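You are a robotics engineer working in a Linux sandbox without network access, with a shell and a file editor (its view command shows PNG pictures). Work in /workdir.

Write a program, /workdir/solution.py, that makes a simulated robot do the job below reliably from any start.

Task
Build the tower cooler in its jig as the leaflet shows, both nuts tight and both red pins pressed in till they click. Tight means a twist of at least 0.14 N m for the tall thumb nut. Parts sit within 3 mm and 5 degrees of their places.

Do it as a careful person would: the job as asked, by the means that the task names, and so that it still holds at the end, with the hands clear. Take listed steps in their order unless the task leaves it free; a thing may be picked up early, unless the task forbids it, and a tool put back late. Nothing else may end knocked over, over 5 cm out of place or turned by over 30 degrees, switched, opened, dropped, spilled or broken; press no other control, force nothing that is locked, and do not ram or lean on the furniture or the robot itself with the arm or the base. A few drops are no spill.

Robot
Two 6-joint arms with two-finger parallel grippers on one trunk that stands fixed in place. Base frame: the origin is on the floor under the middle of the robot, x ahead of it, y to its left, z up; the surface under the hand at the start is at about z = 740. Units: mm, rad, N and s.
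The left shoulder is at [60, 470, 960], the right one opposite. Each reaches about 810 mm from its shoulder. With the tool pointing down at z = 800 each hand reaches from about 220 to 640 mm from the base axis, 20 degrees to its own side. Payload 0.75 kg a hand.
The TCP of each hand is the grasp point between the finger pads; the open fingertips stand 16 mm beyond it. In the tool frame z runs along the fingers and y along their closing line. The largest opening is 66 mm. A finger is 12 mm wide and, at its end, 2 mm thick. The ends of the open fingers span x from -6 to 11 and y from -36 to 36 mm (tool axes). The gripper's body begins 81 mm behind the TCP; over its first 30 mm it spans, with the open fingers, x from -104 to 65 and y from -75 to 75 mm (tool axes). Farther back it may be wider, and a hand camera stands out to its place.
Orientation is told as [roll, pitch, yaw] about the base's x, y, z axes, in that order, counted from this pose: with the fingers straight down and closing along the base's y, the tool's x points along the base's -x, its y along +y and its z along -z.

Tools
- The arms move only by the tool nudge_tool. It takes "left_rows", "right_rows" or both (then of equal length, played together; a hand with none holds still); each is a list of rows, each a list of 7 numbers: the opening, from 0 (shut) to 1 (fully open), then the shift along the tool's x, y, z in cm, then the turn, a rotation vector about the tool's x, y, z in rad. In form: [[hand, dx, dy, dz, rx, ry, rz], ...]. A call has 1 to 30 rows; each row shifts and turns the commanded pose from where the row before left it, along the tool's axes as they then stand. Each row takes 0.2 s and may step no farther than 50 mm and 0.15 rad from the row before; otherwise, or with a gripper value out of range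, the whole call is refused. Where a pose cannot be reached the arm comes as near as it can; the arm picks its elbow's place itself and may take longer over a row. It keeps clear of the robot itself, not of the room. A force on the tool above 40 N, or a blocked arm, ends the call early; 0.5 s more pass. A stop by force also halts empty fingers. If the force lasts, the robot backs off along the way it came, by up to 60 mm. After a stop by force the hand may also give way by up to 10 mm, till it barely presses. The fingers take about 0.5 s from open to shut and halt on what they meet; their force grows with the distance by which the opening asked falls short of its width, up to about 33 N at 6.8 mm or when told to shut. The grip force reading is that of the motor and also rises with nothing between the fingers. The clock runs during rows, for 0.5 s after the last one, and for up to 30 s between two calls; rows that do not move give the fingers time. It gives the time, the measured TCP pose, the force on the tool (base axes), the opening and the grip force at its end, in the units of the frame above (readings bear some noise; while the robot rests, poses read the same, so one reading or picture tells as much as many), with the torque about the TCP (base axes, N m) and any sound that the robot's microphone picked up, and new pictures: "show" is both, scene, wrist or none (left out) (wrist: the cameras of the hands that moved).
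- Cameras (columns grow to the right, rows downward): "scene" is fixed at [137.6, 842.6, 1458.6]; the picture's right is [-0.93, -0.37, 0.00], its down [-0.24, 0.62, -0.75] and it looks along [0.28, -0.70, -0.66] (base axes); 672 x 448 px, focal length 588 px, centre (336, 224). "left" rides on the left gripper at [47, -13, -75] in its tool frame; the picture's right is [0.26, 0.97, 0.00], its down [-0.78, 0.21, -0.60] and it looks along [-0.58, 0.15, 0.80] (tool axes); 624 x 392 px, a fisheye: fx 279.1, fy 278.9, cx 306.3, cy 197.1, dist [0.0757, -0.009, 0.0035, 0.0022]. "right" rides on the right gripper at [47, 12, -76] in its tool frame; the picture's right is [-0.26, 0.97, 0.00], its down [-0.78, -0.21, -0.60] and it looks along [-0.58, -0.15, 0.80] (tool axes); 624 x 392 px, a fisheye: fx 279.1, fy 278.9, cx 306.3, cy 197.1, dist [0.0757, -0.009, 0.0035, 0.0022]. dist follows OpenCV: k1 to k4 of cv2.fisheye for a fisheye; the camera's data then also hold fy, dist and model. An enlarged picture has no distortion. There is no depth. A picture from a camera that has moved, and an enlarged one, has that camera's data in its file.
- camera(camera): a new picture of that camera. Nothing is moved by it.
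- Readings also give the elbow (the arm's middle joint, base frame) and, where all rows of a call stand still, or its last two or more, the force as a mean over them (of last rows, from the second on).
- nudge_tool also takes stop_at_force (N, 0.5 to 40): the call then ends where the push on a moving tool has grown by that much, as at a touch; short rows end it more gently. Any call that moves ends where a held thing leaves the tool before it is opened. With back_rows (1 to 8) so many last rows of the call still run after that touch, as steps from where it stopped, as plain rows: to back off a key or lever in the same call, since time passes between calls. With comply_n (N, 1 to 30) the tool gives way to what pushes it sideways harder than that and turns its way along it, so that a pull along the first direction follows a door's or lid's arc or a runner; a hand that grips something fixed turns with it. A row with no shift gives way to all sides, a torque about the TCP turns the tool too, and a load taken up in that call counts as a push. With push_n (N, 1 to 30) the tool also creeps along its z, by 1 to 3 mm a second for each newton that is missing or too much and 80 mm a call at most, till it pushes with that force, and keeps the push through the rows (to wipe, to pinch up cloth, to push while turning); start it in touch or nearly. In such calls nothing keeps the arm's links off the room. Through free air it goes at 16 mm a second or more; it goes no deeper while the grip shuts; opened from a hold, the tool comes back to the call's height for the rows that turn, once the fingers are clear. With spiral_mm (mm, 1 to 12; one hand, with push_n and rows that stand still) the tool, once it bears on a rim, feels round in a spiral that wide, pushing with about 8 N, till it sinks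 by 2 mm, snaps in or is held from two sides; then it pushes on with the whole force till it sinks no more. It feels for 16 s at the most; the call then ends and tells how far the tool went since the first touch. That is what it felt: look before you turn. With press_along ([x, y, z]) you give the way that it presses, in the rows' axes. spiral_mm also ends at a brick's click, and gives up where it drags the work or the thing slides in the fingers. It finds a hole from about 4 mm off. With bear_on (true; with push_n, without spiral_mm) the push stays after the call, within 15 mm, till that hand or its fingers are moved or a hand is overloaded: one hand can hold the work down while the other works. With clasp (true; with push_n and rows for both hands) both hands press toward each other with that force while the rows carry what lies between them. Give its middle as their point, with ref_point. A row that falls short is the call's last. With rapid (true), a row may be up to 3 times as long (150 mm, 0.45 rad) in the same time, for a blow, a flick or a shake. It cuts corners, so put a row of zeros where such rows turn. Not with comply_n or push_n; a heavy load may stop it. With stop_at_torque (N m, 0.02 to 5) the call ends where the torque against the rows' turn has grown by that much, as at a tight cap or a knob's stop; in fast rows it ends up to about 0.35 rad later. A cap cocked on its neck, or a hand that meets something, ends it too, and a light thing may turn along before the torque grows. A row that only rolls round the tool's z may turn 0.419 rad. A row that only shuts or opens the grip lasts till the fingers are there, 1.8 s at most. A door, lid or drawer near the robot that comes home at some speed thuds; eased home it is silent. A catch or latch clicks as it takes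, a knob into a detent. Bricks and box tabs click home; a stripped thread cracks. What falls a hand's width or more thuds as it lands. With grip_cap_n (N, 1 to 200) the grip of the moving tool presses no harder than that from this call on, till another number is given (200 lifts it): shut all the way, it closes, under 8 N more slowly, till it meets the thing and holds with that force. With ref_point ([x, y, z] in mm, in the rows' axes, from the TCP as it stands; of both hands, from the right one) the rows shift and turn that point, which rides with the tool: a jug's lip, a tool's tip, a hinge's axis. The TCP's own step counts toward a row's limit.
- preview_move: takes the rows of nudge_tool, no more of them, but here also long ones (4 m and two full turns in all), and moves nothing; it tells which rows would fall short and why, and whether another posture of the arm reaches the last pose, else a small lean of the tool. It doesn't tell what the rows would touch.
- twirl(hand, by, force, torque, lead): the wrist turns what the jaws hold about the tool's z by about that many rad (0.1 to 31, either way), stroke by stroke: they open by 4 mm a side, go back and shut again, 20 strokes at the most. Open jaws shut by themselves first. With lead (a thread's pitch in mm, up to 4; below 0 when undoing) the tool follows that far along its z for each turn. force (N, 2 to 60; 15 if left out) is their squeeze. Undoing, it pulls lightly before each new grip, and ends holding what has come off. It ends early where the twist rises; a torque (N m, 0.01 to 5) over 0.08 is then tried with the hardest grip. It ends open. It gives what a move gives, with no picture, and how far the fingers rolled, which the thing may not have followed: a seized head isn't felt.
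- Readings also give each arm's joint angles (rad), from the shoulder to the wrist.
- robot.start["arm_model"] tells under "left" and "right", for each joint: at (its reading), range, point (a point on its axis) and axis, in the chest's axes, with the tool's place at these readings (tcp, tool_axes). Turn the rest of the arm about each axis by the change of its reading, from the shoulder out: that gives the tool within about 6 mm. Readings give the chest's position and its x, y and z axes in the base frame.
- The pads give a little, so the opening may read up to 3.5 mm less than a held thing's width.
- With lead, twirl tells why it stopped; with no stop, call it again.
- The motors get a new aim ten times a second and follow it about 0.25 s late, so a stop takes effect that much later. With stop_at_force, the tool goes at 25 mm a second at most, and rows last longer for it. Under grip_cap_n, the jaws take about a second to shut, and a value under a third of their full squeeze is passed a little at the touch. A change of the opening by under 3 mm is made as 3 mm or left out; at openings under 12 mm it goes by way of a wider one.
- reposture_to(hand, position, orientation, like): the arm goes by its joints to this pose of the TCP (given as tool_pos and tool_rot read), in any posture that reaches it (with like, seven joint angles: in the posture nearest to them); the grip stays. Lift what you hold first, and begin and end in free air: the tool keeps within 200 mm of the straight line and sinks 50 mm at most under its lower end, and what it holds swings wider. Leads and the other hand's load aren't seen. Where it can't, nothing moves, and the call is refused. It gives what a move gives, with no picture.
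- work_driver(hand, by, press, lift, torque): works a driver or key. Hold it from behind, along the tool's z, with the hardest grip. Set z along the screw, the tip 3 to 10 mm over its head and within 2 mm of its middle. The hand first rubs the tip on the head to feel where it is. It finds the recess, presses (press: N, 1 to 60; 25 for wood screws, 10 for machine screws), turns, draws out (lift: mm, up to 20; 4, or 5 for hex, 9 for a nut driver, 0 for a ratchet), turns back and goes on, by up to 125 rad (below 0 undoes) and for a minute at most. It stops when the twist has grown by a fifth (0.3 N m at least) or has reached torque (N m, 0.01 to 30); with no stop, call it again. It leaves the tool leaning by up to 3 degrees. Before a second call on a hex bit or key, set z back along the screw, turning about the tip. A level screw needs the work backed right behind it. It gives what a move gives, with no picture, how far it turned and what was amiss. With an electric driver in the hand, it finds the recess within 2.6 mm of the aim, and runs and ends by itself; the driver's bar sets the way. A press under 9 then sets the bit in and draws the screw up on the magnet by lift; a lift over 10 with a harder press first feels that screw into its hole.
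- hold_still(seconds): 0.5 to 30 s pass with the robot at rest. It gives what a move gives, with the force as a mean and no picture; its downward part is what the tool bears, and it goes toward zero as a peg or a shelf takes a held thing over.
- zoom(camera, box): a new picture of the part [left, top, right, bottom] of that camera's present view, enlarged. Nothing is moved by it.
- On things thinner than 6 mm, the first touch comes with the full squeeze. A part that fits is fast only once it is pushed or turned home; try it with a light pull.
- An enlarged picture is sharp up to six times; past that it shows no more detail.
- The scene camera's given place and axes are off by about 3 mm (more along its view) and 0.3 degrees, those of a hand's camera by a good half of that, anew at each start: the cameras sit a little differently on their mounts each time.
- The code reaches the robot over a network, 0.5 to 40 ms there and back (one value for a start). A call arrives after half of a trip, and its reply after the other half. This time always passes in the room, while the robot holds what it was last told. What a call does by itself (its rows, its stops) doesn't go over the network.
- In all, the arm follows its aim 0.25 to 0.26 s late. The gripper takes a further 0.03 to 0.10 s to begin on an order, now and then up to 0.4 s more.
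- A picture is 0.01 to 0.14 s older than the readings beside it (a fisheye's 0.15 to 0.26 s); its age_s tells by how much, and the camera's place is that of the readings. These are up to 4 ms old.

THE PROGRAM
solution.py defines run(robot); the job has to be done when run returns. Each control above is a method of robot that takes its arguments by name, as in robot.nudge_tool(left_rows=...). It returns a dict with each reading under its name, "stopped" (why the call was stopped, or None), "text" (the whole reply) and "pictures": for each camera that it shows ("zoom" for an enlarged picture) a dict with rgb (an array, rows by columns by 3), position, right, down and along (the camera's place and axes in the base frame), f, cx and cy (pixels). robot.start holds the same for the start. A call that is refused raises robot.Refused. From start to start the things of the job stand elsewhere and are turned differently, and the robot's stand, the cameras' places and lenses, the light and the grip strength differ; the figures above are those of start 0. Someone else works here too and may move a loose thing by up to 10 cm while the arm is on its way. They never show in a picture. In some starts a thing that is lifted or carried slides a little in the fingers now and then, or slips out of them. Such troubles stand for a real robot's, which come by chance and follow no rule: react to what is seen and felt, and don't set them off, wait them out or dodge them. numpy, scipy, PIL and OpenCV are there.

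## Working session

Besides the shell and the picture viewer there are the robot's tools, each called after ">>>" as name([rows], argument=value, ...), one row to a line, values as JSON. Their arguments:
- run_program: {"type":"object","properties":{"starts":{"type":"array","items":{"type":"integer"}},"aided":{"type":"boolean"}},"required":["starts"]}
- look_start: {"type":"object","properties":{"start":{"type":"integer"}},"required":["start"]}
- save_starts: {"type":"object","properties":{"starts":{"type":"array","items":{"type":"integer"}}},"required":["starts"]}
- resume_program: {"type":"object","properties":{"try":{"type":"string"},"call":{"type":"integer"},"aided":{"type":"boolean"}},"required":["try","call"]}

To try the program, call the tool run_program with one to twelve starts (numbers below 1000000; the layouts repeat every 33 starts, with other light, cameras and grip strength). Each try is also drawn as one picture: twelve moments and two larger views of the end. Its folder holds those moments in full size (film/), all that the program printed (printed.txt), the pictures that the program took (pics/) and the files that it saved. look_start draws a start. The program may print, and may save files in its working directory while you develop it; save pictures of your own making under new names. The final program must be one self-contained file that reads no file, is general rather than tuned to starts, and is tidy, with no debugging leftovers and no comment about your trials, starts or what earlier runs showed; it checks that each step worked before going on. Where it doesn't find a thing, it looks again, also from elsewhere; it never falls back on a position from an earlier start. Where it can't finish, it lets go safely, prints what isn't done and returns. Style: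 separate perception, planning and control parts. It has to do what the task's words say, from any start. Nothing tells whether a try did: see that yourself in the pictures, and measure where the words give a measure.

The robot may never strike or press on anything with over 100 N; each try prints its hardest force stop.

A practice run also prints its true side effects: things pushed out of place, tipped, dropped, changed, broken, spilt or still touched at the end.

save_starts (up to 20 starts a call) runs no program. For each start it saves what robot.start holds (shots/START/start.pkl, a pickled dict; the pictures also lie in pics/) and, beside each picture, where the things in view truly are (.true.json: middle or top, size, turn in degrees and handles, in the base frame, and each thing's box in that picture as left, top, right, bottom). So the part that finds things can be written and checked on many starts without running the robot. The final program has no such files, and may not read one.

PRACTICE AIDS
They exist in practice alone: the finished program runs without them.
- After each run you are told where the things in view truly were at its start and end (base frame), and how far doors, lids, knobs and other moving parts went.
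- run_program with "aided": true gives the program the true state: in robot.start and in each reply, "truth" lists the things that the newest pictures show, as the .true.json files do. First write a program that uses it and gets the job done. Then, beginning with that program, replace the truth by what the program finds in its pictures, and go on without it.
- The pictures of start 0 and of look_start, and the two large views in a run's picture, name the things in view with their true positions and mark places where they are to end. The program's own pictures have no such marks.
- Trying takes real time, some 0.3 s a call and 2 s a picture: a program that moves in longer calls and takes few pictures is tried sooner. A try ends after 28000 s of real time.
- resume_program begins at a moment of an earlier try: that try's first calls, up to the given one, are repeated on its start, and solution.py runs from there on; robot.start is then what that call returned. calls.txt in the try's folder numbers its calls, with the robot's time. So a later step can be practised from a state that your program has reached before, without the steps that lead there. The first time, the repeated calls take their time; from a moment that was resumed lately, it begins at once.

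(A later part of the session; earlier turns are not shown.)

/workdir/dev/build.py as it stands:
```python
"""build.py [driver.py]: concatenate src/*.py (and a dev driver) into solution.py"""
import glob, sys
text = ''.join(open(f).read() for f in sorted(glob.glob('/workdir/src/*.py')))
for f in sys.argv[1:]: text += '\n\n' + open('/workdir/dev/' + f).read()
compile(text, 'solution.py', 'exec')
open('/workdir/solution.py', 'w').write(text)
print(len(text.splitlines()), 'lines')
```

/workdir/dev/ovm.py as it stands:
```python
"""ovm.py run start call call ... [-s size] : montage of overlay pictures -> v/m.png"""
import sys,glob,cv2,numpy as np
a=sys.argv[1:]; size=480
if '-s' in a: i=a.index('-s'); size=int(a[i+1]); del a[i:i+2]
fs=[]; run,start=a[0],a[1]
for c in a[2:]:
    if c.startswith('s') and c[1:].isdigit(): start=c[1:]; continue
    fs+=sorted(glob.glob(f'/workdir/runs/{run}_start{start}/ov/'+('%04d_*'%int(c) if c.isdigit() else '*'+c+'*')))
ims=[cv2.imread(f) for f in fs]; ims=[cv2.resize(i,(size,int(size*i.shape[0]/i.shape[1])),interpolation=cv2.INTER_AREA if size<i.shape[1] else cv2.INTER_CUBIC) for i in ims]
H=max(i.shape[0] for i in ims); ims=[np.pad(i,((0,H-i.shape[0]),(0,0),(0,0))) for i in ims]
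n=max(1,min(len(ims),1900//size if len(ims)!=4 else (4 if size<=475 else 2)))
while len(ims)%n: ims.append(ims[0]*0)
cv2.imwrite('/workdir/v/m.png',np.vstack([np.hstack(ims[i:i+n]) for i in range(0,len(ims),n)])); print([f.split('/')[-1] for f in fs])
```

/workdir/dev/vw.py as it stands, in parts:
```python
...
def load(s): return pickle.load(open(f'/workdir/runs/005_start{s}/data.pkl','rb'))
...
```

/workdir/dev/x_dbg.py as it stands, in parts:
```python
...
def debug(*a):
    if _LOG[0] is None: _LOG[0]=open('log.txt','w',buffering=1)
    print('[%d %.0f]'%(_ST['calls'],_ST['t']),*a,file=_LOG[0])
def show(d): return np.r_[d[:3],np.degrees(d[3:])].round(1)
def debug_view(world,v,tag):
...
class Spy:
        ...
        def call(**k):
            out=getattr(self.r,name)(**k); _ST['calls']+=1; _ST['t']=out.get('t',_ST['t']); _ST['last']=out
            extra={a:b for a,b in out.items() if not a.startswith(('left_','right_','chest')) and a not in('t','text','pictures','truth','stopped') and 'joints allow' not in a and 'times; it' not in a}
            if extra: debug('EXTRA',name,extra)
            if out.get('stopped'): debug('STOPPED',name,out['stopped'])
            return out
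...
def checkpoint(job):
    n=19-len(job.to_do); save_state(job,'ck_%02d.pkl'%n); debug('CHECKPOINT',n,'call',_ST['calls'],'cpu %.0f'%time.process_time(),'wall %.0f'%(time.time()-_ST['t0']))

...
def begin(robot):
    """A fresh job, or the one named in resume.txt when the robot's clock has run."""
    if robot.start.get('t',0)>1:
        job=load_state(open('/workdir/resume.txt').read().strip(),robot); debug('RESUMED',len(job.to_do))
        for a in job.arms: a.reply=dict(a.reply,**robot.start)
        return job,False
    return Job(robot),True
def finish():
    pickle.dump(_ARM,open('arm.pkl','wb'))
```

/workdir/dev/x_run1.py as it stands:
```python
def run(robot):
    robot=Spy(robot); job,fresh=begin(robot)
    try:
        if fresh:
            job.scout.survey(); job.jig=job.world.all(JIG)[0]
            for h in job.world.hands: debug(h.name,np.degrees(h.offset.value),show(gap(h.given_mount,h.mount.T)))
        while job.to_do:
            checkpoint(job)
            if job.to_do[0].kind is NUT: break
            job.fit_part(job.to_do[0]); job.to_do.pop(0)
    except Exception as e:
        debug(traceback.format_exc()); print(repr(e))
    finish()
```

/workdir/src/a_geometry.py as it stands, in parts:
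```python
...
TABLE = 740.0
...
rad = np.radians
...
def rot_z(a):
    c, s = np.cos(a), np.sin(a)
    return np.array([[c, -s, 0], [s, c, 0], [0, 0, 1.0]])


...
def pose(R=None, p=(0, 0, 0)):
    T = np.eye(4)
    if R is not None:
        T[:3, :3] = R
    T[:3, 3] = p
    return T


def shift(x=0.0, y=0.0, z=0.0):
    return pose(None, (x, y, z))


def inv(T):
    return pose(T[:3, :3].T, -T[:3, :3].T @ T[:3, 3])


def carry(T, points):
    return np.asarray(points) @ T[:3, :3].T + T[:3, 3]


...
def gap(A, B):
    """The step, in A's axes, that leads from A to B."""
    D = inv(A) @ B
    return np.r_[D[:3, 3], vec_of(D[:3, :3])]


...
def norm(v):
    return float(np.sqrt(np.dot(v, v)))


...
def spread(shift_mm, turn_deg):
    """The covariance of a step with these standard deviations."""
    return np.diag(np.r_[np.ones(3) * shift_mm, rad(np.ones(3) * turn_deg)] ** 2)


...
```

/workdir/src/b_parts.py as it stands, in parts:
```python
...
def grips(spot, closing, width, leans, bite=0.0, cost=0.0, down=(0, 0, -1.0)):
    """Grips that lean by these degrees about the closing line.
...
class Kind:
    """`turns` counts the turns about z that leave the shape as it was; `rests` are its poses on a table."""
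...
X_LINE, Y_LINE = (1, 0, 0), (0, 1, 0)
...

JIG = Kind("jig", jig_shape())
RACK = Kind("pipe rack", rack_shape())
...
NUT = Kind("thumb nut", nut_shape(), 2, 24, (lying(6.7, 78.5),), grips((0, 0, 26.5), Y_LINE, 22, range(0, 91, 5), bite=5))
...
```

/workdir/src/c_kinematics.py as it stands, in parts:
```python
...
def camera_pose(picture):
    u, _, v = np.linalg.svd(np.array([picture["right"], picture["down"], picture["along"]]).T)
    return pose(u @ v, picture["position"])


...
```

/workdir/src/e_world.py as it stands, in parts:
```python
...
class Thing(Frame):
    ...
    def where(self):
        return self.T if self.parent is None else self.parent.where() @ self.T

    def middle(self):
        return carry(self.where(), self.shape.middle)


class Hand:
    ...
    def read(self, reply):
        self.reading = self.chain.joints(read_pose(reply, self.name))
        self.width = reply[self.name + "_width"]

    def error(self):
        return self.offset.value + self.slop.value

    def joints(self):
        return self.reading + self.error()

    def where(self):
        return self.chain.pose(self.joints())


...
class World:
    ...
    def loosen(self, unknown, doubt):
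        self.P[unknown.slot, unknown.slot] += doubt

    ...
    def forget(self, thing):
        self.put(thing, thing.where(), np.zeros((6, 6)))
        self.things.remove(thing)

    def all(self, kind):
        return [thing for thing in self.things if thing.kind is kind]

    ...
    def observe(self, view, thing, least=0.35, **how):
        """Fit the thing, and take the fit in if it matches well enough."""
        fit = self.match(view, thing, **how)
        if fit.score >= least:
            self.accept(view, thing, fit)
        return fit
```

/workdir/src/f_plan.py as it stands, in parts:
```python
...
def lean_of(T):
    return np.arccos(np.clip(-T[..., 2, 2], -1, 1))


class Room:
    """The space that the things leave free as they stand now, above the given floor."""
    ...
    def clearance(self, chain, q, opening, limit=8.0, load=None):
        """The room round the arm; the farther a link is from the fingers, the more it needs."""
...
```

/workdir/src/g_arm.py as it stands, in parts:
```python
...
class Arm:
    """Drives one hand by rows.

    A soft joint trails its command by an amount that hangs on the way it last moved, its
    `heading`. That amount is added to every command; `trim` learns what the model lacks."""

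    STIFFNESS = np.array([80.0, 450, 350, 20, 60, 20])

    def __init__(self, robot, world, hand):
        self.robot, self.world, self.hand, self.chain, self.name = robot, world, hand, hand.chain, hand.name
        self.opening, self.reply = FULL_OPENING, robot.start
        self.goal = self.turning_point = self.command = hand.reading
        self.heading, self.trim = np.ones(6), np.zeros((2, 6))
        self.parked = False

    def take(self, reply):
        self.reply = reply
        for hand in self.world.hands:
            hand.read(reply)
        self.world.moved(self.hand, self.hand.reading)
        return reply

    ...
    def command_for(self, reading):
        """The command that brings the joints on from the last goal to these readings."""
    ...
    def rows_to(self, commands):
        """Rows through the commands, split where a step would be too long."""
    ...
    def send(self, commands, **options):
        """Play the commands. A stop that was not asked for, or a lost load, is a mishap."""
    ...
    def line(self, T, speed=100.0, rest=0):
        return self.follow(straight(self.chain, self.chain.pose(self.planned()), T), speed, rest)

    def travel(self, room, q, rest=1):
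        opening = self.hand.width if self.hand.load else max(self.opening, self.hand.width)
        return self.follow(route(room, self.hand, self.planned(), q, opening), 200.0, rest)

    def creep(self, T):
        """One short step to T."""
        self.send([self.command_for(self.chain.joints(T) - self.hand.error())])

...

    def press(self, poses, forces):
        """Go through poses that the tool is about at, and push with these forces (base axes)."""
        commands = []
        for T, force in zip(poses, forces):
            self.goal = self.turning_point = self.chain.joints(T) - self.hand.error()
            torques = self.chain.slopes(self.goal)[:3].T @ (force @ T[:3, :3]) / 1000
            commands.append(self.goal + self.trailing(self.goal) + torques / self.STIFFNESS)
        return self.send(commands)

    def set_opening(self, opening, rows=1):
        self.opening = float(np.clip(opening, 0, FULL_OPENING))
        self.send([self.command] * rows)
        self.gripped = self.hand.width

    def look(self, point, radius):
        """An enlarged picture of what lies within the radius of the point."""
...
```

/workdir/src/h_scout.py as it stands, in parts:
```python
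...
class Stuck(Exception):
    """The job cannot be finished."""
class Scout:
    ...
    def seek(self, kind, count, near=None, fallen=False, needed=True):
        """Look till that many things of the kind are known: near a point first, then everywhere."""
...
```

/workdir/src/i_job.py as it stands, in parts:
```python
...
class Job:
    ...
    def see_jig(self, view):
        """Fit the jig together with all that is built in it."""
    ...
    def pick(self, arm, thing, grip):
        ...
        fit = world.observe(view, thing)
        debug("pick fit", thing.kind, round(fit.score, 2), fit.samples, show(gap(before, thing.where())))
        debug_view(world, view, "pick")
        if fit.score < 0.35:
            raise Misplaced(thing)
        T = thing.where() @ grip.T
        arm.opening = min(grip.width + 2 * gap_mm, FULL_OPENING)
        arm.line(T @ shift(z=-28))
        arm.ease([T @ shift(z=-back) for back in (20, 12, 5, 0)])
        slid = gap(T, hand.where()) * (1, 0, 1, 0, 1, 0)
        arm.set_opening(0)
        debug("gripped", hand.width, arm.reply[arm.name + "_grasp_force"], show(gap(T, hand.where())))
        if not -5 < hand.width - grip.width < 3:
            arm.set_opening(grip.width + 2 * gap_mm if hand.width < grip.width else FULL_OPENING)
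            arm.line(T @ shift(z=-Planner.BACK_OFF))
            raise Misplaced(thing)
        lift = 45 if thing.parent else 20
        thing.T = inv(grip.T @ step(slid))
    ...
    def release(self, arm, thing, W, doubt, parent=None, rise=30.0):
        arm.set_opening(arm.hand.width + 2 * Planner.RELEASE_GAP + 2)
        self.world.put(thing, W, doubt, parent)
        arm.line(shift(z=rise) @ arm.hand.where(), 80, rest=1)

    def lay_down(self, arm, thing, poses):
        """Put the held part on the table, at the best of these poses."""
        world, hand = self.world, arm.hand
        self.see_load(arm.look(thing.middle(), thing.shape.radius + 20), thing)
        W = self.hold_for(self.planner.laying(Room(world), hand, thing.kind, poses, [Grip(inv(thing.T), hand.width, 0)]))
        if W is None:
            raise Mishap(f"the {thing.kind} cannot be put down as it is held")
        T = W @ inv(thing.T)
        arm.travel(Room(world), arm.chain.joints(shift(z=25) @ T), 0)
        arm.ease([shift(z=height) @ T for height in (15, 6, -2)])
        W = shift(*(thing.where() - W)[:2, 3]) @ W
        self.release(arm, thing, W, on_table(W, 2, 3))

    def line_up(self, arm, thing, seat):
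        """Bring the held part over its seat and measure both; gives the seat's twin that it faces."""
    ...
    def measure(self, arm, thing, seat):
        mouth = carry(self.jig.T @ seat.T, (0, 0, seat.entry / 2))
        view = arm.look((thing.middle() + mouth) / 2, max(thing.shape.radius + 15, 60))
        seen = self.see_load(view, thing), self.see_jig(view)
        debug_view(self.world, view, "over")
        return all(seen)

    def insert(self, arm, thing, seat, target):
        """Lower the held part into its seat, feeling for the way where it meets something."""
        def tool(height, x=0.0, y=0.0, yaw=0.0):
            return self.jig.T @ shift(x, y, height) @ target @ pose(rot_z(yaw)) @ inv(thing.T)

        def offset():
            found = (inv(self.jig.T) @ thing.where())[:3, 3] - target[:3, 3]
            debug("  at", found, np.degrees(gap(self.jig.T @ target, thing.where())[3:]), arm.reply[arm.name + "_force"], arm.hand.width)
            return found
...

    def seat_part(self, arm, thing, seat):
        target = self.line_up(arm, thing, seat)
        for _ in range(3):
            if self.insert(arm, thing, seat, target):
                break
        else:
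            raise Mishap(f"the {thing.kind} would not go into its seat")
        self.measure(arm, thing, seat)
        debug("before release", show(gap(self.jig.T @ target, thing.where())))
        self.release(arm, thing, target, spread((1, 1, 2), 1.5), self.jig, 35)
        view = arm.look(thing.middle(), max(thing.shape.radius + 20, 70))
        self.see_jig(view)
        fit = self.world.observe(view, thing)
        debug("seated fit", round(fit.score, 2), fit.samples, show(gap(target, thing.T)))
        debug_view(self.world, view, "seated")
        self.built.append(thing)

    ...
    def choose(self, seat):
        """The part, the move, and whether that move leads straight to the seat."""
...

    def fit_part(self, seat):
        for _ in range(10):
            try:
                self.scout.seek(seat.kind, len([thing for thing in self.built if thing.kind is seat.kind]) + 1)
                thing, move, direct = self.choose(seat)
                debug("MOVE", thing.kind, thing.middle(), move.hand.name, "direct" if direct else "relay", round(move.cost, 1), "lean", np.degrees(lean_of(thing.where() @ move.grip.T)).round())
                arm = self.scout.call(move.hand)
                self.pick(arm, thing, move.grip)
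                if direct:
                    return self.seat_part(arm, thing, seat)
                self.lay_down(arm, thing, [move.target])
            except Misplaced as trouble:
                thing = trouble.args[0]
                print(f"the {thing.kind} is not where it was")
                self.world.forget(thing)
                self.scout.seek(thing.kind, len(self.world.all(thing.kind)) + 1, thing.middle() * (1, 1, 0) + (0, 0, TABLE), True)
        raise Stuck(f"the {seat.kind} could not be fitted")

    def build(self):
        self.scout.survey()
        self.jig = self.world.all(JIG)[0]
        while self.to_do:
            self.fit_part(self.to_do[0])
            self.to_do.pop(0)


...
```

```bash
cd /workdir; dev/lg 009 1 | sed -n '/CHECKPOINT 0/,/CHECKPOINT 1/p' | grep -v -e "jig fit" | cut -c1-110| tail -n +8;  dev/lg 009 5 | sed -n '/CHECKPOINT 0/,/CHECKPOINT 1/p' | grep -v -e "jig fit" -e eased | cut -c1-110| tail -n +5
```

```text
[45 75] gripped 51.8 24.6 [-0.3 0.2 0.1 -0. 0.1 0.1]
[49 84] load fit 0.71 500 [-0.1 0.3 -0.1 -0.1 0.6 0.5]
[51 86] eased [-1. -2.4 2.6 0.6 -0.5 0.3] [-2.39 -0.91 -2.62]
[52 87] eased [-0.4 0.4 1.1 -0. 0.2 0.4] [ 0.44 -0.39 -1.08]
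[53 87] load fit 0.73 500 [ 0. 0. -0.1 -0. 0. 0.1]
[54 88] eased [-0.2 0.6 -0.6 -0.1 0.3 -0.1] [ 0.56 -0.25 0.62]
[55 88] eased [-1.8 0.1 2. 0.3 -0.2 -0.1] [ 0.13 -1.74 -2.01]
[55 88] at [ 0.01 -1.83 41.99] [ 0.24 -0.32 0.13] [-2.8, -2.4, -0.9] 51.8
[56 89] eased [-1.5 0.4 2.3 0. -0.2 0. ] [ 0.35 -1.48 -2.33]
[56 89] at [ 0.34 -1.55 41.07] [ 0.19 -0.04 -0. ] [1.4, 0.6, -2.6] 51.8
[57 90] eased [-1.1 0.5 2.6 -0.1 -0.2 -0.1] [ 0.46 -1.11 -2.65]
[57 90] at [ 0.51 -1.17 40.15] [0.19 0.14 0.1 ] [-4.3, -4.4, -2.0] 51.8
[58 90] at [ 0.62 0.16 40.45] [0.02 0.37 0.15] [0.8, 0.3, -0.7] 51.8
[59 94] rubbed 1
[59 94] at [-1.89 -1.57 38.06] [ 0.54 -0.32 0.05] [-3.3, -2.0, -1.3] 51.8
[60 94] at [-1.42 -0.85 36.16] [ 0.43 -0.2 0.04] [-3.7, -4.2, -1.5] 51.8
[61 97] rubbed 2
[61 97] at [-4.4 -0.83 29.17] [ 0.74 -0.71 0.07] [-2.1, -0.5, -2.8] 51.8
[62 98] at [ 0.22 0.04 24.55] [0.23 0.1 0.02] [-1.6, -1.1, -2.0] 51.8
[63 101] rubbed 3
[63 101] at [-7.11 -0.8 15.28] [ 0.89 -0.97 0.21] [-4.7, -1.4, -2.7] 51.8
[64 102] at [-2.75 -0.11 12.87] [ 0.37 -0.27 0.19] [-2.7, -2.7, -1.5] 51.8
[67 105] eased [-1. -1.9 -0. 0.2 -0.5 -0.1] [-1.91 -1.02 0.02]
[68 106] eased [ 0.7 1.3 -0.9 -0.2 0.1 -0. ] [1.31 0.7 0.95]
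[69 106] load fit 0.73 500 [ 0. 0. -0. 0. -0. 0.]
[70 106] eased [-0.2 1. -0.4 -0.1 -0. 0.2] [ 1.02 -0.17 0.45]
[71 107] eased [ 0.8 1.1 -0.7 -0.2 0.3 0.2] [1.08 0.83 0.68]
[71 107] at [ 1.13 0.93 44.68] [-0.26 0.15 -0.22] [-2.0, -2.7, -1.5] 51.8
[72 108] eased [0.7 0.7 0.3 0. 0.1 0.2] [ 0.67 0.74 -0.32]
[72 108] at [ 0.67 0.8 43.08] [-0.15 -0.02 -0.22] [0.6, 0.0, -0.9] 51.8
[73 109] eased [0.5 0.1 1.3 0. 0.2 0. ] [ 0.09 0.54 -1.32]
[73 109] at [ 0.09 0.6 41.48] [-0.15 -0.01 -0.01] [0.9, 1.4, -2.0] 51.8
[74 109] at [ 0.32 0.52 39.18] [-0.21 0. 0.03] [-0.8, -1.7, -1.3] 51.8
[75 110] at [ 1.03 -0.54 36.54] [-0.15 0.25 0.24] [-0.7, -0.6, 0.3] 51.8
[76 113] rubbed 1
[76 113] at [-1.66 -1.66 32.19] [ 0.14 -0.49 0.23] [-0.6, -0.9, -1.6] 51.8
[77 114] at [ 0.49 -0.82 26.16] [-0.14 -0.08 0.19] [0.5, -0.9, -0.9] 51.8
[78 115] at [ 0.87 -0.95 17.65] [-0.12 -0.06 0.14] [-0.2, 0.0, -1.4] 51.8
[79 115] at [ 1.32 -0.7 10.23] [-0.06 -0.04 0.23] [0.6, -0.1, -1.4] 51.8
[80 118] rubbed 2
[80 118] at [-1.73 -1.7 4.43] [ 0.3 -0.43 0.26] [3.2, 3.9, -0.1] 51.8
[81 119] at [-1.14 -1.28 0.92] [ 0.19 -0.31 0.24] [-3.8, -3.9, 1.2] 51.8
[82 120] at [-0.97 -0.85 0.92] [ 0.08 -0.19 0.34] [-3.7, -4.3, 4.2] 51.8
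[83 120] load fit 0.67 500 [ 0.2 0. 0.4 0.1 -0.9 -0.3]
[83 120] before release [-0.1 -0.1 1.1 -1. -0. 0.1]
[86 123] seated fit 0.73 500 [-0.3 -0.4 0.8 -0.8 0. 0.1]
[86 123] CHECKPOINT 1 call 86 cpu 12 wall 162
[58 110] load fit 0.75 500 [ 0.3 -0.4 1.1 0.2 0.2 -0.3]
[62 112] load fit 0.75 500 [ 0. -0. -0.1 -0.2 0. -0. ]
[64 114] at [-0.5 0.32 42.45] [0.13 0.32 0.04] [1.9, 2.1, -1.4] 51.8
[65 114] at [ 0.3 1.16 42.41] [-0.11 0.48 -0.05] [-0.4, 0.4, -1.0] 51.8
[66 117] rubbed 1
[66 117] at [-4.09 0.26 36.31] [ 0.66 -0.28 0.38] [0.7, 1.5, -1.9] 51.8
[67 118] at [-0.03 1.48 34.68] [-0.17 0.29 0.19] [0.0, -2.2, -0.9] 51.8
[68 121] rubbed 2
[68 121] at [-6.38 0.35 26.24] [ 0.81 -0.66 0.29] [-2.5, 0.3, -1.8] 51.8
[69 122] at [-1.69 1.67 20.4 ] [-0.01 -0.12 0.3 ] [-0.4, -1.1, -1.7] 51.8
[70 125] rubbed 3
[70 125] at [-10.91 0.22 7.72] [ 1.05 -1.06 0.36] [-6.2, -1.5, -4.2] 51.8
[71 126] at [-2.64 1.58 7.26] [ 0.06 -0.18 0.16] [-1.7, -2.0, -1.2] 51.8
[76 130] load fit 0.73 500 [-0.2 0.1 0.2 0.6 1.3 -0.1]
[78 132] at [ 0.55 -1.3 41.73] [-0.14 0.17 -0.32] [-2.4, -2.9, -1.0] 51.8
[79 132] at [ 0.42 -1.34 41.7 ] [-0.12 0.04 -0.13] [-5.9, -5.0, -0.8] 51.8
[80 133] at [ 0.11 -1.32 41.71] [-0. -0.06 -0.12] [-5.7, -6.8, -1.4] 51.8
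[81 134] at [ 0.03 -1.16 41.72] [ 0.06 -0.06 -0.02] [-2.2, -3.5, -0.2] 51.8
[82 134] at [-2.3 0.57 38.73] [ 0.16 -0.16 0.02] [-6.2, -5.9, -2.3] 51.8
[83 135] at [-3.9 0.82 34.85] [ 0.4 -0.42 0.1 ] [-5.6, -4.7, -3.0] 51.8
[84 136] at [-2.9 1.87 32.81] [ 0.16 -0.21 0.08] [-1.8, -1.6, -2.3] 51.8
[85 139] rubbed 1
[85 139] at [-7.2 0.98 25.34] [ 0.98 -0.81 0.45] [-1.1, 0.1, -1.8] 51.8
[86 140] at [-3.93 1.89 17.67] [ 0.55 -0.34 0.32] [-1.3, -2.5, -2.0] 51.8
[87 140] at [-1.27 2. 12.2 ] [0.12 0.08 0.19] [1.2, -1.1, -1.1] 51.8
[88 144] rubbed 2
[88 144] at [-2.74 0.99 7.48] [ 0.52 -0.18 0.1 ] [-1.4, -1.2, -3.1] 51.8
[89 144] at [-1.6 1.05 5.23] [ 0.41 -0.2 0.12] [-4.6, -7.1, -1.3] 51.8
[90 147] rubbed 3
[90 147] at [-1.85 0.79 2.25] [0.26 0.18 0.11] [1.0, 0.6, -3.3] 51.8
[91 148] at [-1.52 2.21 2.35] [-0.02 0.16 0.23] [1.8, -0.2, 4.7] 51.8
[93 150] load fit 0.74 500 [ 0.1 -0. 0.4 -0.1 0.8 0.1]
[93 150] before release [ 4.7 0.3 59.6 -0.2 -0.8 0.3]
[96 152] seated fit 0.76 500 [ 0.2 -0.2 0.6 0.5 0.3 -0.1]
[96 152] CHECKPOINT 1 call 96 cpu 14 wall 188
```

```bash
cd /workdir; python3 - <<'E'
s=open('src/i_job.py').read()
a=s.index('    def insert('); b=s.index('    def seat_part(')
s=s[:a]+'''    def insert(self, arm, thing, seat, target, aside=(0.0, 0.0)):
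        """Lower the held part into its seat till it meets something or may be let go; gives its height."""
        def tool(height, x=0.0, y=0.0, yaw=0.0):
            return self.jig.T @ shift(x + aside[0], y + aside[1], height) @ target @ pose(rot_z(yaw)) @ inv(thing.T)

        def offset():
            found = (inv(self.jig.T) @ thing.where())[:3, 3] - target[:3, 3] - (*aside, 0)
            debug("  at", found, np.degrees(gap(self.jig.T @ target, thing.where())[3:]), arm.force(), arm.hand.width)
            return found

        chain, room = arm.chain, Room(self.world)
        lowest = next((h for h in np.arange(0, seat.short, 2.0)
                       if room.clearance(chain, chain.joints(tool(h)), arm.hand.width + 8, 3) > 1.5), seat.short)
        arm.line(tool(seat.entry + 23), 80)
        free = [arm.ease(tool(seat.entry + 17)), arm.ease(tool(seat.entry + 12))]
        self.measure(arm, thing, seat)
        free.append(arm.ease(tool(seat.entry + 8)))
        for aim in seat.entry + np.array([5, 4, 3.2, 2.4, 1.6]):
            free.append(arm.ease(tool(aim)))
            now = offset()
            if norm(now[:2]) < 0.9 or now[2] < seat.entry + 1.2:
                break
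        now, free, rubs, push = now[2], np.median(free), 0, 0.0
        while now > lowest + 1 or (lowest == 0 and push < 2.5 and aim > -9):
            aim -= min(4.5 if now > seat.entry - 6 or now < 16 else 8, max(now - lowest, 3))
            push = arm.ease(tool(aim), push < 1.5) - free
            now = offset()[2]
            if push > 3 and now > lowest + 1.5 or now - aim > 12:
                before, turn = now, np.linspace(0, 4 * np.pi, 13)
                if rubs < 2 and not (seat.kind is NUT and now < seat.entry - 2):
                    rubs += 1
                    size = np.abs(np.sin(turn / 4)) ** 0.5 * (1 + rubs)
                    arm.press([tool(now, r * np.cos(a), r * np.sin(a), rad(0.5 * r) * np.sin(1.5 * a)) for a, r in zip(turn, size)],
                              [np.array([0.2 * r * np.cos(a), 0.2 * r * np.sin(a), -2.0 - rubs]) for a, r in zip(turn, size)])
                    debug("rubbed", rubs)
                    now, push = offset()[2], arm.force()[2] - free
                    aim = now - max(push, 1.5)
                if now > before - 1 and rubs == 2 or seat.kind is NUT and now < seat.entry - 2:
                    break
        return now - lowest

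'''+s[b:]
s=s.replace('''            if self.insert(arm, thing, seat, target):
                break
''','''            if self.insert(arm, thing, seat, target) < 3.5:
                break
            arm.line(self.jig.T @ shift(z=seat.entry + 30) @ target @ inv(thing.T), 60)
''')
s=s.replace('''        arm.ease([T @ shift(z=-back) for back in (20, 12, 5, 0)])
''','''        free = arm.ease(T @ shift(z=-20))
        for back in (12, 5, 0):
            if arm.ease(T @ shift(z=-back)) > free + 4.5:
                break
''')
s=s.replace('''        arm.ease([shift(z=height) @ T for height in (15, 6, -2)])
''','''        free = arm.ease(shift(z=15) @ T)
        for height in (7, 1, -3, -6):
            if arm.ease(shift(z=height) @ T, height > 0) > free + 2:
                break
''')
s=s.replace("self.release(arm, thing, target, spread((1, 1, 2), 1.5), self.jig, 35)","self.release(arm, thing, target, spread(0.6, 1.0), self.jig, 35)")
open('src/i_job.py','w').write(s)
s=open('src/g_arm.py').read()
a=s.index('    def creep('); b=s.index('    def press(')
s=s[:a]+'''    def force(self):
        return np.array(self.reply[self.name + "_force"])

    def ease(self, T, learn=True):
        """One short step to T, making up for part of what the last one fell short by; gives the upward force."""
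        if learn:
            self.trim[(self.heading > 0).astype(int), np.arange(6)] += self.LEARNING * (self.goal - self.hand.reading)
        self.send([self.command_for(self.chain.joints(T) - self.hand.error())])
        debug("  eased", self.hand.where()[:3, 3] - T[:3, 3], self.force()[2])
        return self.force()[2]

'''+s[b:]
s=s.replace('''    STIFFNESS = np.array([80.0, 450, 350, 20, 60, 20])
''','''    STIFFNESS = np.array([100.0, 550, 450, 25, 70, 25])
    LEARNING = np.array([0.55, 0.35, 0.45, 0.5, 0.45, 0.5])
''')
open('src/g_arm.py','w').write(s)
s=open('dev/x_dbg.py').read()
s+='''
def peek(job,tag,point,radius=60):
    import json
    lens=job.scene_lens
    C=camera_pose(lens); m=carry(inv(C),point); uv=m[:2]/m[2]*lens['f']+(lens['cx'],lens['cy']); h=radius*lens['f']/m[2]
    im=job.robot.zoom(camera='scene',box=[float(v) for v in (uv[0]-h,uv[1]-h,uv[0]+h,uv[1]+h)])['pictures']['zoom']['rgb']
    im=(255*(im/255.)**.8).astype('u1'); cv2.putText(im,'%d %s'%(_ST['calls'],tag),(4,16),0,.6,(255,255,0),2)
    os.makedirs('ov',exist_ok=True); cv2.imwrite('ov/%04d_peek.jpg'%_ST['calls'],im[...,::-1],[1,92])
'''
s=s.replace('''        for a in job.arms: a.reply=dict(a.reply,**robot.start)
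''','''        for a in job.arms: a.reply=dict(a.reply,**robot.start)
        if not hasattr(job,'scene_lens'): job.scene_lens=pickle.load(open('/workdir/shots/%s/start.pkl'%open('/workdir/resume.txt').read().split('start')[1].split('/')[0],'rb'))['pictures']['scene']
''').replace('''    return Job(robot),True''','''    job=Job(robot); job.scene_lens={k:v for k,v in robot.start['pictures']['scene'].items() if k!='rgb'}
    return job,True''')
open('dev/x_dbg.py','w').write(s)
open('dev/x_nut.py','w').write('''def run(robot):
    robot=Spy(robot); job,fresh=begin(robot)
    try:
        seat=job.to_do[0]; world=job.world
        while True:
            thing,move,direct=job.choose(seat)
            debug("MOVE", thing.kind, thing.middle(), move.hand.name, direct, round(move.cost, 1), "lean", np.degrees(lean_of(thing.where() @ move.grip.T)).round(), np.degrees(lean_of(move.grip.T)).round())
            arm=job.scout.call(move.hand); job.pick(arm,thing,move.grip)
            if direct: break
            job.lay_down(arm,thing,[move.target])
        target=job.line_up(arm,thing,seat)
        stud=carry(job.jig.T@seat.T,(0,0,15))
        peek(job,'over',stud)
        debug('height',job.insert(arm,thing,seat,target))
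        job.measure(arm,thing,seat); debug('at',show(gap(job.jig.T@target,thing.where())))
        peek(job,'on',stud)
        job.exp=(arm,thing,seat,target); job.to_do.pop(0); checkpoint(job)
    except Exception as e:
        debug(traceback.format_exc()); print(repr(e))
    finish()
''')
E
python3 dev/build.py x_dbg.py x_nut.py; echo runs/009_start7/ck_05.pkl | sed 's#^#/workdir/#' > resume.txt; python3 -c "
import pickle
for s in range(20): print(s,pickle.load(open(f'shots/{s}/start.pkl','rb'))['pictures']['scene']['position'],end='; ')"
```

```text
2075 lines
0 [ 137.6  842.6 1458.6]; 1 [ 100.7 -919.3 1463.3]; 2 [   8.8 -848.  1938.7]; 3 [ 224.2  851.8 1498.9]; 4 [-300.9 -667.7 1945.1]; 5 [ 232.1 -746.7 1613.8]; 6 [  -2.5 1291.7 2035.7]; 7 [ 187.5 -789.6 1527.9]; 8 [  102.1 -1222.2  1626.9]; 9 [  12.5 -877.2 1435.3]; 10 [   95.9 -1121.6  1649.1]; 11 [ 266.4 -872.2 1425.3]; 12 [ -326.4 -1415.6  1823.2]; 13 [  72.6 -951.1 1858.5]; 14 [-236.2  717.4 2317.9]; 15 [-270.1  795.7 2320.6]; 16 [ 105.   451.4 1722.5]; 17 [  47.5 1110.1 1766.2]; 18 [ 100.2  804.1 1477.2]; 19 [-455.9  985.2 2148.1]; 
```

>>> resume_program(try="009_start7", call=250)

```text
start 7: the program ran to its end; ended at 369 s after 2 calls; force stops 0; side effects: none; picture: runs/010_start7/film.png
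truly, at the start (base frame, mm): grooved base middle [341.0, -130.0, 755.0], turned -88.0 degrees; u-shaped heat pipe middle [443.0, -200.0, 799.0], turned -90.0 degrees; u-shaped heat pipe middle [481.0, -200.0, 799.0], turned -90.0 degrees; u-shaped heat pipe middle [517.0, -200.0, 799.0], turned -90.0 degrees; clamp bridge middle [304.0, -193.0, 758.0], turned -83.0 degrees; copper fin pack middle [514.0, 349.0, 744.0], turned -83.0 degrees; copper fin pack middle [388.0, 117.0, 744.0], turned 20.0 degrees; aluminium fin pack middle [242.0, 165.0, 744.0], turned -56.0 degrees; aluminium fin pack middle [234.0, 30.0, 744.0], turned -61.0 degrees; aluminium fin pack middle [343.0, 407.0, 744.0], turned -18.0 degrees; aluminium fin pack middle [413.0, 231.0, 744.0], turned 37.0 degrees; aluminium fin pack middle [275.0, 289.0, 744.0], turned -152.0 degrees; top cover middle [535.0, 195.0, 748.0], turned 103.0 degrees; clip-on fan middle [363.0, -493.0, 781.0], turned 65.0 degrees; clip-on fan middle [673.0, -373.0, 781.0], turned -29.0 degrees; tall thumb nut middle [427.0, -332.0, 751.0], turned 121.0 degrees
truly, at the end (base frame, mm): grooved base middle [410.0, 0.0, 763.0], turned 90.0 degrees; u-shaped heat pipe middle [394.0, 0.0, 811.0], turned -90.0 degrees; u-shaped heat pipe middle [411.0, 0.0, 811.0], turned -90.0 degrees; u-shaped heat pipe middle [427.0, 0.0, 811.0], turned -90.0 degrees; clamp bridge middle [410.0, 0.0, 770.0], turned 90.0 degrees; copper fin pack middle [514.0, 349.0, 744.0], turned -83.0 degrees; copper fin pack middle [388.0, 117.0, 744.0], turned 20.0 degrees; aluminium fin pack middle [242.0, 165.0, 744.0], turned -56.0 degrees; aluminium fin pack middle [234.0, 30.0, 744.0], turned -61.0 degrees; aluminium fin pack middle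 [343.0, 407.0, 744.0], turned -18.0 degrees; aluminium fin pack middle [413.0, 231.0, 744.0], turned 37.0 degrees; aluminium fin pack middle [275.0, 289.0, 744.0], turned -152.0 degrees; top cover middle [535.0, 195.0, 748.0], turned 103.0 degrees; clip-on fan middle [363.0, -493.0, 781.0], turned 65.0 degrees; clip-on fan middle [673.0, -373.0, 781.0], turned -29.0 degrees; tall thumb nut middle [366.0, -284.0, 750.0], turned -172.0 degrees
Misplaced(<<run_path>.Thing object at 0x7f429439fee0>)
```

```bash
cd /workdir; cat runs/010_start7/log.txt | head -5; python3 - <<'E'
s=open('src/i_job.py').read()
a=s.index('    def fit_part('); b=s.index('    def build(')
s=s[:a]+'''    def fetch(self, seat):
        """Get a part for the seat into a grip in which it can be seated."""
        for _ in range(10):
            try:
                self.scout.seek(seat.kind, len([thing for thing in self.built if thing.kind is seat.kind]) + 1)
                thing, move, direct = self.choose(seat)
                debug("MOVE", thing.kind, thing.middle(), move.hand.name, "direct" if direct else "relay", round(move.cost, 1), "lean", np.degrees(lean_of(thing.where() @ move.grip.T)).round(), np.degrees(lean_of(move.grip.T)).round())
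                arm = self.scout.call(move.hand)
                self.pick(arm, thing, move.grip)
                if direct:
                    return arm, thing
                self.lay_down(arm, thing, [move.target])
            except Misplaced as trouble:
                thing = trouble.args[0]
                print(f"the {thing.kind} is not where it was")
                self.world.forget(thing)
                self.scout.seek(thing.kind, len(self.world.all(thing.kind)) + 1, thing.middle() * (1, 1, 0) + (0, 0, TABLE), True)
        raise Stuck(f"the {seat.kind} could not be taken")

    def fit_part(self, seat):
        self.seat_part(*self.fetch(seat), seat)

'''+s[b:]
open('src/i_job.py','w').write(s)
s=open('dev/x_nut.py').read()
a=s.index('        while True'); b=s.index('        target=')
open('dev/x_nut.py','w').write(s[:a]+'        arm,thing=job.fetch(seat)\n'+s[b:])
E
python3 dev/build.py x_dbg.py x_nut.py
```

```text
[250 0] RESUMED 14
[250 0] MOVE thumb nut [ 428.03 -332.72  749.93] right True 2.9 lean 49.0 30.0
[252 369] pick fit thumb nut 0.22 276 [0. 0. 0. 0. 0. 0.]
[252 369] Traceback (most recent call last):
  File "solution.py", line 2063, in run
2074 lines
```

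>>> resume_program(try="009_start7", call=250)

```text
start 7: the program ran to its end; ended at 397 s after 29 calls; force stops 0; side effects: cooler nut0 is still touched; picture: runs/011_start7/film.png
truly, at the start (base frame, mm): grooved base middle [341.0, -130.0, 755.0], turned -88.0 degrees; u-shaped heat pipe middle [443.0, -200.0, 799.0], turned -90.0 degrees; u-shaped heat pipe middle [481.0, -200.0, 799.0], turned -90.0 degrees; u-shaped heat pipe middle [517.0, -200.0, 799.0], turned -90.0 degrees; clamp bridge middle [304.0, -193.0, 758.0], turned -83.0 degrees; copper fin pack middle [514.0, 349.0, 744.0], turned -83.0 degrees; copper fin pack middle [388.0, 117.0, 744.0], turned 20.0 degrees; aluminium fin pack middle [242.0, 165.0, 744.0], turned -56.0 degrees; aluminium fin pack middle [234.0, 30.0, 744.0], turned -61.0 degrees; aluminium fin pack middle [343.0, 407.0, 744.0], turned -18.0 degrees; aluminium fin pack middle [413.0, 231.0, 744.0], turned 37.0 degrees; aluminium fin pack middle [275.0, 289.0, 744.0], turned -152.0 degrees; top cover middle [535.0, 195.0, 748.0], turned 103.0 degrees; clip-on fan middle [363.0, -493.0, 781.0], turned 65.0 degrees; clip-on fan middle [673.0, -373.0, 781.0], turned -29.0 degrees; tall thumb nut middle [427.0, -332.0, 751.0], turned 121.0 degrees
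truly, at the end (base frame, mm): grooved base middle [410.0, 0.0, 763.0], turned 90.0 degrees; u-shaped heat pipe middle [393.0, 0.0, 811.0], turned -90.0 degrees; u-shaped heat pipe middle [410.0, 0.0, 811.0], turned -90.0 degrees; u-shaped heat pipe middle [425.0, 0.0, 811.0], turned -90.0 degrees; clamp bridge middle [410.0, 0.0, 770.0], turned 90.0 degrees; copper fin pack middle [514.0, 349.0, 744.0], turned -83.0 degrees; copper fin pack middle [388.0, 117.0, 744.0], turned 20.0 degrees; aluminium fin pack middle [242.0, 165.0, 744.0], turned -56.0 degrees; aluminium fin pack middle [234.0, 30.0, 744.0], turned -61.0 degrees; aluminium fin pack middle [343.0, 407.0, 744.0], turned -18.0 degrees; aluminium fin pack middle [413.0, 231.0, 744.0], turned 37.0 degrees; aluminium fin pack middle [275.0, 289.0, 744.0], turned -152.0 degrees; top cover middle [535.0, 195.0, 748.0], turned 103.0 degrees; clip-on fan middle [363.0, -493.0, 781.0], turned 65.0 degrees; clip-on fan middle [673.0, -373.0, 781.0], turned -29.0 degrees; tall thumb nut middle [466.0, 0.0, 790.0], turned -60.0 degrees
the thumb nut is not where it was
```

```bash
cd /workdir; dev/lg 011 7 | cut -c1-150; python3 dev/ovm.py 011 7 _ -s 470
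```

```text
[250 0] RESUMED 14
[250 0] MOVE thumb nut [ 428.03 -332.72 749.93] right direct 2.9 lean 49.0 30.0
[252 369] pick fit thumb nut 0.25 281 [0. 0. 0. 0. 0. 0.]
[254 372] MOVE thumb nut [ 356.11 -280.63 749.93] right direct 2.9 lean 48.0 30.0
[256 375] pick fit thumb nut 0.41 332 [-0.1 2.8 -0.8 3.4 0.1 -0.7]
[258 377] eased [ 0.71 -0.22 -0.66] 0.7
[259 378] eased [ 1.28 -0.47 -0.09] 1.8
[260 378] eased [ 0.57 0.29 -0.19] 0.9
[261 379] eased [ 0.61 0.19 -0.29] 1.3
[262 380] gripped 20.6 33.1 [ 0.2 -0.8 0.4 0.3 -0.3 0. ]
[266 389] load fit 0.53 129 [-0.5 0.4 -3.3 0.5 6.2 0.8]
[266 389] jig fit 0.61 181 [406.26 0.13 740.11]
[269 391] eased [-0.54 -0.87 -0.57] 0.6
[270 392] eased [-1.31 -1.3 -3.46] 0.2
[271 392] load fit 0.56 143 [-2.1 -0.2 1.5 -0.4 10.4 -0.7]
[271 392] jig fit 0.56 161 [406.11 0.15 740.11]
[272 393] eased [ 1.03 0.63 -0.82] 0.2
[273 394] eased [0.94 1.26 1.05] 0.3
[273 394] at [ 0.98 1.4 17.09] [-0.11 -0.2 -0. ] [1. 0.9 0.3] 20.6
[274 394] eased [0.24 0.55 0.36] 0.2
[274 394] at [ 0.22 0.64 15.39] [-0.03 -0.14 0.09] [1.4 0.8 0.2] 20.6
[275 395] eased [0.39 0.37 0.66] 1.2
[275 395] at [ 0.38 0.46 11.19] [-0.03 -0.15 0.04] [ 1.7 -0.1 1.2] 20.6
[276 396] eased [ 0.65 -0.24 0.16] 1.4
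[276 396] at [ 0.59 -0.15 6.18] [ 0.01 -0.16 0.15] [-5.5 -4. 1.4] 20.6
[277 396] eased [0.84 0.49 4.65] 5.3
[277 396] at [0.82 0.66 6.2 ] [-0.06 -0.28 0.01] [-5. -4. 5.3] 20.6
[277 396] height 6.196529144643819
[278 396] load fit 0.66 134 [-0.5 0.1 -0. 0. 0.9 0.2]
[278 396] jig fit 0.63 133 [406.04 0.09 740.11]
[278 396] at [-0.4 -0.3 5.3 -0.3 0.6 0.2]
[279 396] CHECKPOINT 6 call 279 cpu 2 wall 34
['0252_pick1.jpg', '0254_scan2.jpg', '0256_pick3.jpg', '0266_over4.jpg', '0267_peek.jpg', '0271_over5.jpg', '0278_over6.jpg', '0279_peek.jpg']
```

View /workdir/v/m.png

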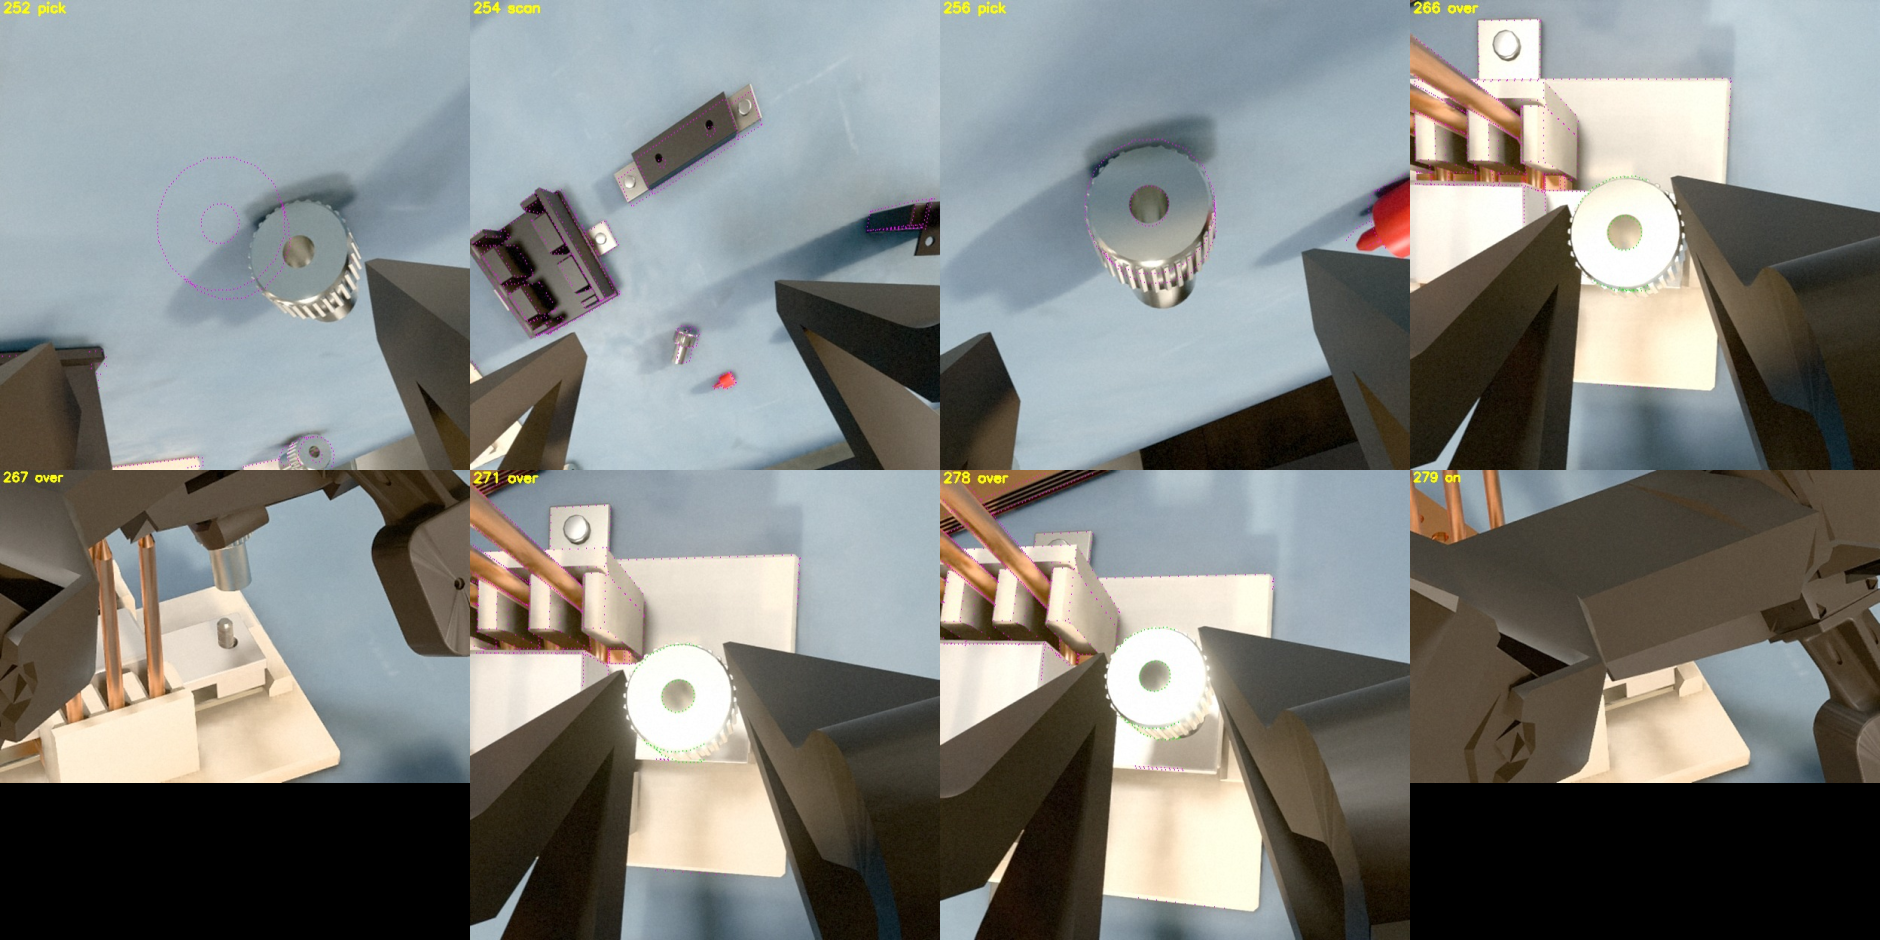

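```bash
cd /workdir; head -3 runs/011_start7/calls.txt; tail -2 runs/011_start7/calls.txt; cat >> src/f_plan.py <<'E'


def best_stroke(world, nut, axis):
    """The hand and the tool's poses, in small steps, for the longest easy stroke that screws the nut down."""
    room, pitch, best = Room(world, [nut]), rad(10), (0.0, None, None)
    turns = np.array([axis @ pose(rot_z(-pitch * k)) for k in range(36)])
    for grip, hand in itertools.product(TURNING_GRIPS, world.hands):
        tools, chain, lean = turns @ grip.T, hand.chain, lean_of(grip.T)
        longest = 18 - 12 * lean
        if longest <= best[0]:
            continue
        angles, strain = chain.joints(tools), np.maximum(chain.strain(tools), chain.strain(shift(z=25) @ tools))
        free = [np.isfinite(s) and room.clearance(chain, q, grip.width + 10, 4) > 2.5 for s, q in zip(strain, angles)]
        for first in np.flatnonzero(free):
            run = [first]
            while len(run) < 19 and free[(run[-1] + 1) % 36] and np.abs(angles[(run[-1] + 1) % 36] - angles[run[-1]]).max() < 0.5:
                run.append((run[-1] + 1) % 36)
            merit = (len(run) - 1) * (1 - 0.66 * lean) - 0.4 * strain[run].mean()
            if merit > best[0] and len(run) > 3:
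                best = merit, hand, tools[run]
    return best[1:]
E
python3 - <<'E'
def sub(f,a,b,n=1):
    s=open(f).read(); assert a in s,(f,a); open(f,'w').write(s.replace(a,b,n))
sub('/workdir/src/b_parts.py','''JIG = Kind(''','''TURNING_GRIPS = grips((0, 0, 28), Y_LINE, 22, (0, 4, 8, 13, 19, 26, 33, 40, 47), bite=5.5)

JIG = Kind(''')
E
cat > dev/x_nut2.py <<'E'
def run(robot):
    robot=Spy(robot); job,fresh=begin(robot)
    try:
        world=job.world; arm,thing,seat,target=job.exp; jig=job.jig
        job.release(arm,thing,shift(z=6)@seat.T,spread((.5,.5,2),2),jig,35)
        def side(tag):
            v=arm.look(thing.middle(),45); job.see_jig(v); world.loosen(thing,spread((.1,.1,3),.3)); f=world.observe(v,thing)
            debug('nut',tag,round(f.score,2),show(gap(seat.T,thing.T))); debug_view(world,v,tag); peek(job,tag,thing.middle(),45)
        side('rel')
        t=time.time(); hand,tools=best_stroke(world,thing,jig.T@seat.T); debug('stroke',hand.name,len(tools),np.degrees(lean_of(tools[0])),time.time()-t)
        arm=job.scout.call(hand); ch=arm.chain; arm.opening=32
        arm.travel(Room(world),ch.joints(shift(z=25)@tools[0]))
        for h in (15,8,2): arm.ease(shift(z=h)@tools[0])
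        for k in range(14):
            arm.set_opening(0); debug('grip',hand.width,arm.force(),arm.reply[arm.name+'_torque'])
            cmds=[arm.command_for(ch.joints(T)-hand.error()) for T in tools[1:]]
            rows=arm.rows_to(cmds)
            r=arm.take(robot.nudge_tool(**{arm.name+'_rows':rows},stop_at_torque=0.2))
            debug('turned',k,r['stopped'],show(gap(tools[-1],hand.where())),arm.force(),r[arm.name+'_torque'],hand.width)
            if r['stopped']: debug(r['text']); break
            arm.set_opening(32)
            arm.send([arm.command_for(ch.joints(T)-hand.error()) for T in tools[-2::-1]])
            arm.ease(tools[0]); side('k%d'%k)
        job.to_do.pop(0); checkpoint(job)
    except Exception as e:
        debug(traceback.format_exc()); print(repr(e))
    finish()
E
python3 dev/build.py x_dbg.py x_nut2.py; echo /workdir/runs/011_start7/ck_06.pkl > resume.txt
```

```text
1 0.8 s reposture_to
2 1.5 s reposture_to
3 4.1 s nudge_tool
278 396.5 s zoom
279 396.7 s zoom
2109 lines
```

>>> resume_program(try="011_start7", call=279)

```text
start 7: the program ran to its end; ended at 400 s after 4 calls; force stops 0; side effects: none; picture: runs/012_start7/film.png
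truly, at the start (base frame, mm): grooved base middle [341.0, -130.0, 755.0], turned -88.0 degrees; u-shaped heat pipe middle [443.0, -200.0, 799.0], turned -90.0 degrees; u-shaped heat pipe middle [481.0, -200.0, 799.0], turned -90.0 degrees; u-shaped heat pipe middle [517.0, -200.0, 799.0], turned -90.0 degrees; clamp bridge middle [304.0, -193.0, 758.0], turned -83.0 degrees; copper fin pack middle [514.0, 349.0, 744.0], turned -83.0 degrees; copper fin pack middle [388.0, 117.0, 744.0], turned 20.0 degrees; aluminium fin pack middle [242.0, 165.0, 744.0], turned -56.0 degrees; aluminium fin pack middle [234.0, 30.0, 744.0], turned -61.0 degrees; aluminium fin pack middle [343.0, 407.0, 744.0], turned -18.0 degrees; aluminium fin pack middle [413.0, 231.0, 744.0], turned 37.0 degrees; aluminium fin pack middle [275.0, 289.0, 744.0], turned -152.0 degrees; top cover middle [535.0, 195.0, 748.0], turned 103.0 degrees; clip-on fan middle [363.0, -493.0, 781.0], turned 65.0 degrees; clip-on fan middle [673.0, -373.0, 781.0], turned -29.0 degrees; tall thumb nut middle [427.0, -332.0, 751.0], turned 121.0 degrees
truly, at the end (base frame, mm): grooved base middle [410.0, 0.0, 763.0], turned 90.0 degrees; u-shaped heat pipe middle [393.0, 0.0, 811.0], turned -90.0 degrees; u-shaped heat pipe middle [410.0, 0.0, 811.0], turned -90.0 degrees; u-shaped heat pipe middle [425.0, 0.0, 811.0], turned -90.0 degrees; clamp bridge middle [410.0, 0.0, 770.0], turned 90.0 degrees; copper fin pack middle [514.0, 349.0, 744.0], turned -83.0 degrees; copper fin pack middle [388.0, 117.0, 744.0], turned 20.0 degrees; aluminium fin pack middle [242.0, 165.0, 744.0], turned -56.0 degrees; aluminium fin pack middle [234.0, 30.0, 744.0], turned -61.0 degrees; aluminium fin pack middle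 [343.0, 407.0, 744.0], turned -18.0 degrees; aluminium fin pack middle [413.0, 231.0, 744.0], turned 37.0 degrees; aluminium fin pack middle [275.0, 289.0, 744.0], turned -152.0 degrees; top cover middle [535.0, 195.0, 748.0], turned 103.0 degrees; clip-on fan middle [363.0, -493.0, 781.0], turned 65.0 degrees; clip-on fan middle [673.0, -373.0, 781.0], turned -29.0 degrees; tall thumb nut middle [466.0, 0.0, 790.0], turned -60.0 degrees
AttributeError("'NoneType' object has no attribute 'name'")
```

```bash
cd /workdir; dev/lg 012 7 | grep -v -e "jig fit" -e eased | cut -c1-220
```

```text
[279 0] RESUMED 13
[282 400] nut rel 0.37 [ 0.4 -0.1 4.5 -0.7 -0.6 -0.4]
[283 400] Traceback (most recent call last):
 File "solution.py", line 2092, in run
 t=time.time(); hand,tools=best_stroke(world,thing,jig.T@seat.T); debug('stroke',hand.name,len(tools),np.degrees(lean_of(tools[0])),time.time()-t)
 ^^^^^^^^^
AttributeError: 'NoneType' object has no attribute 'name'
```

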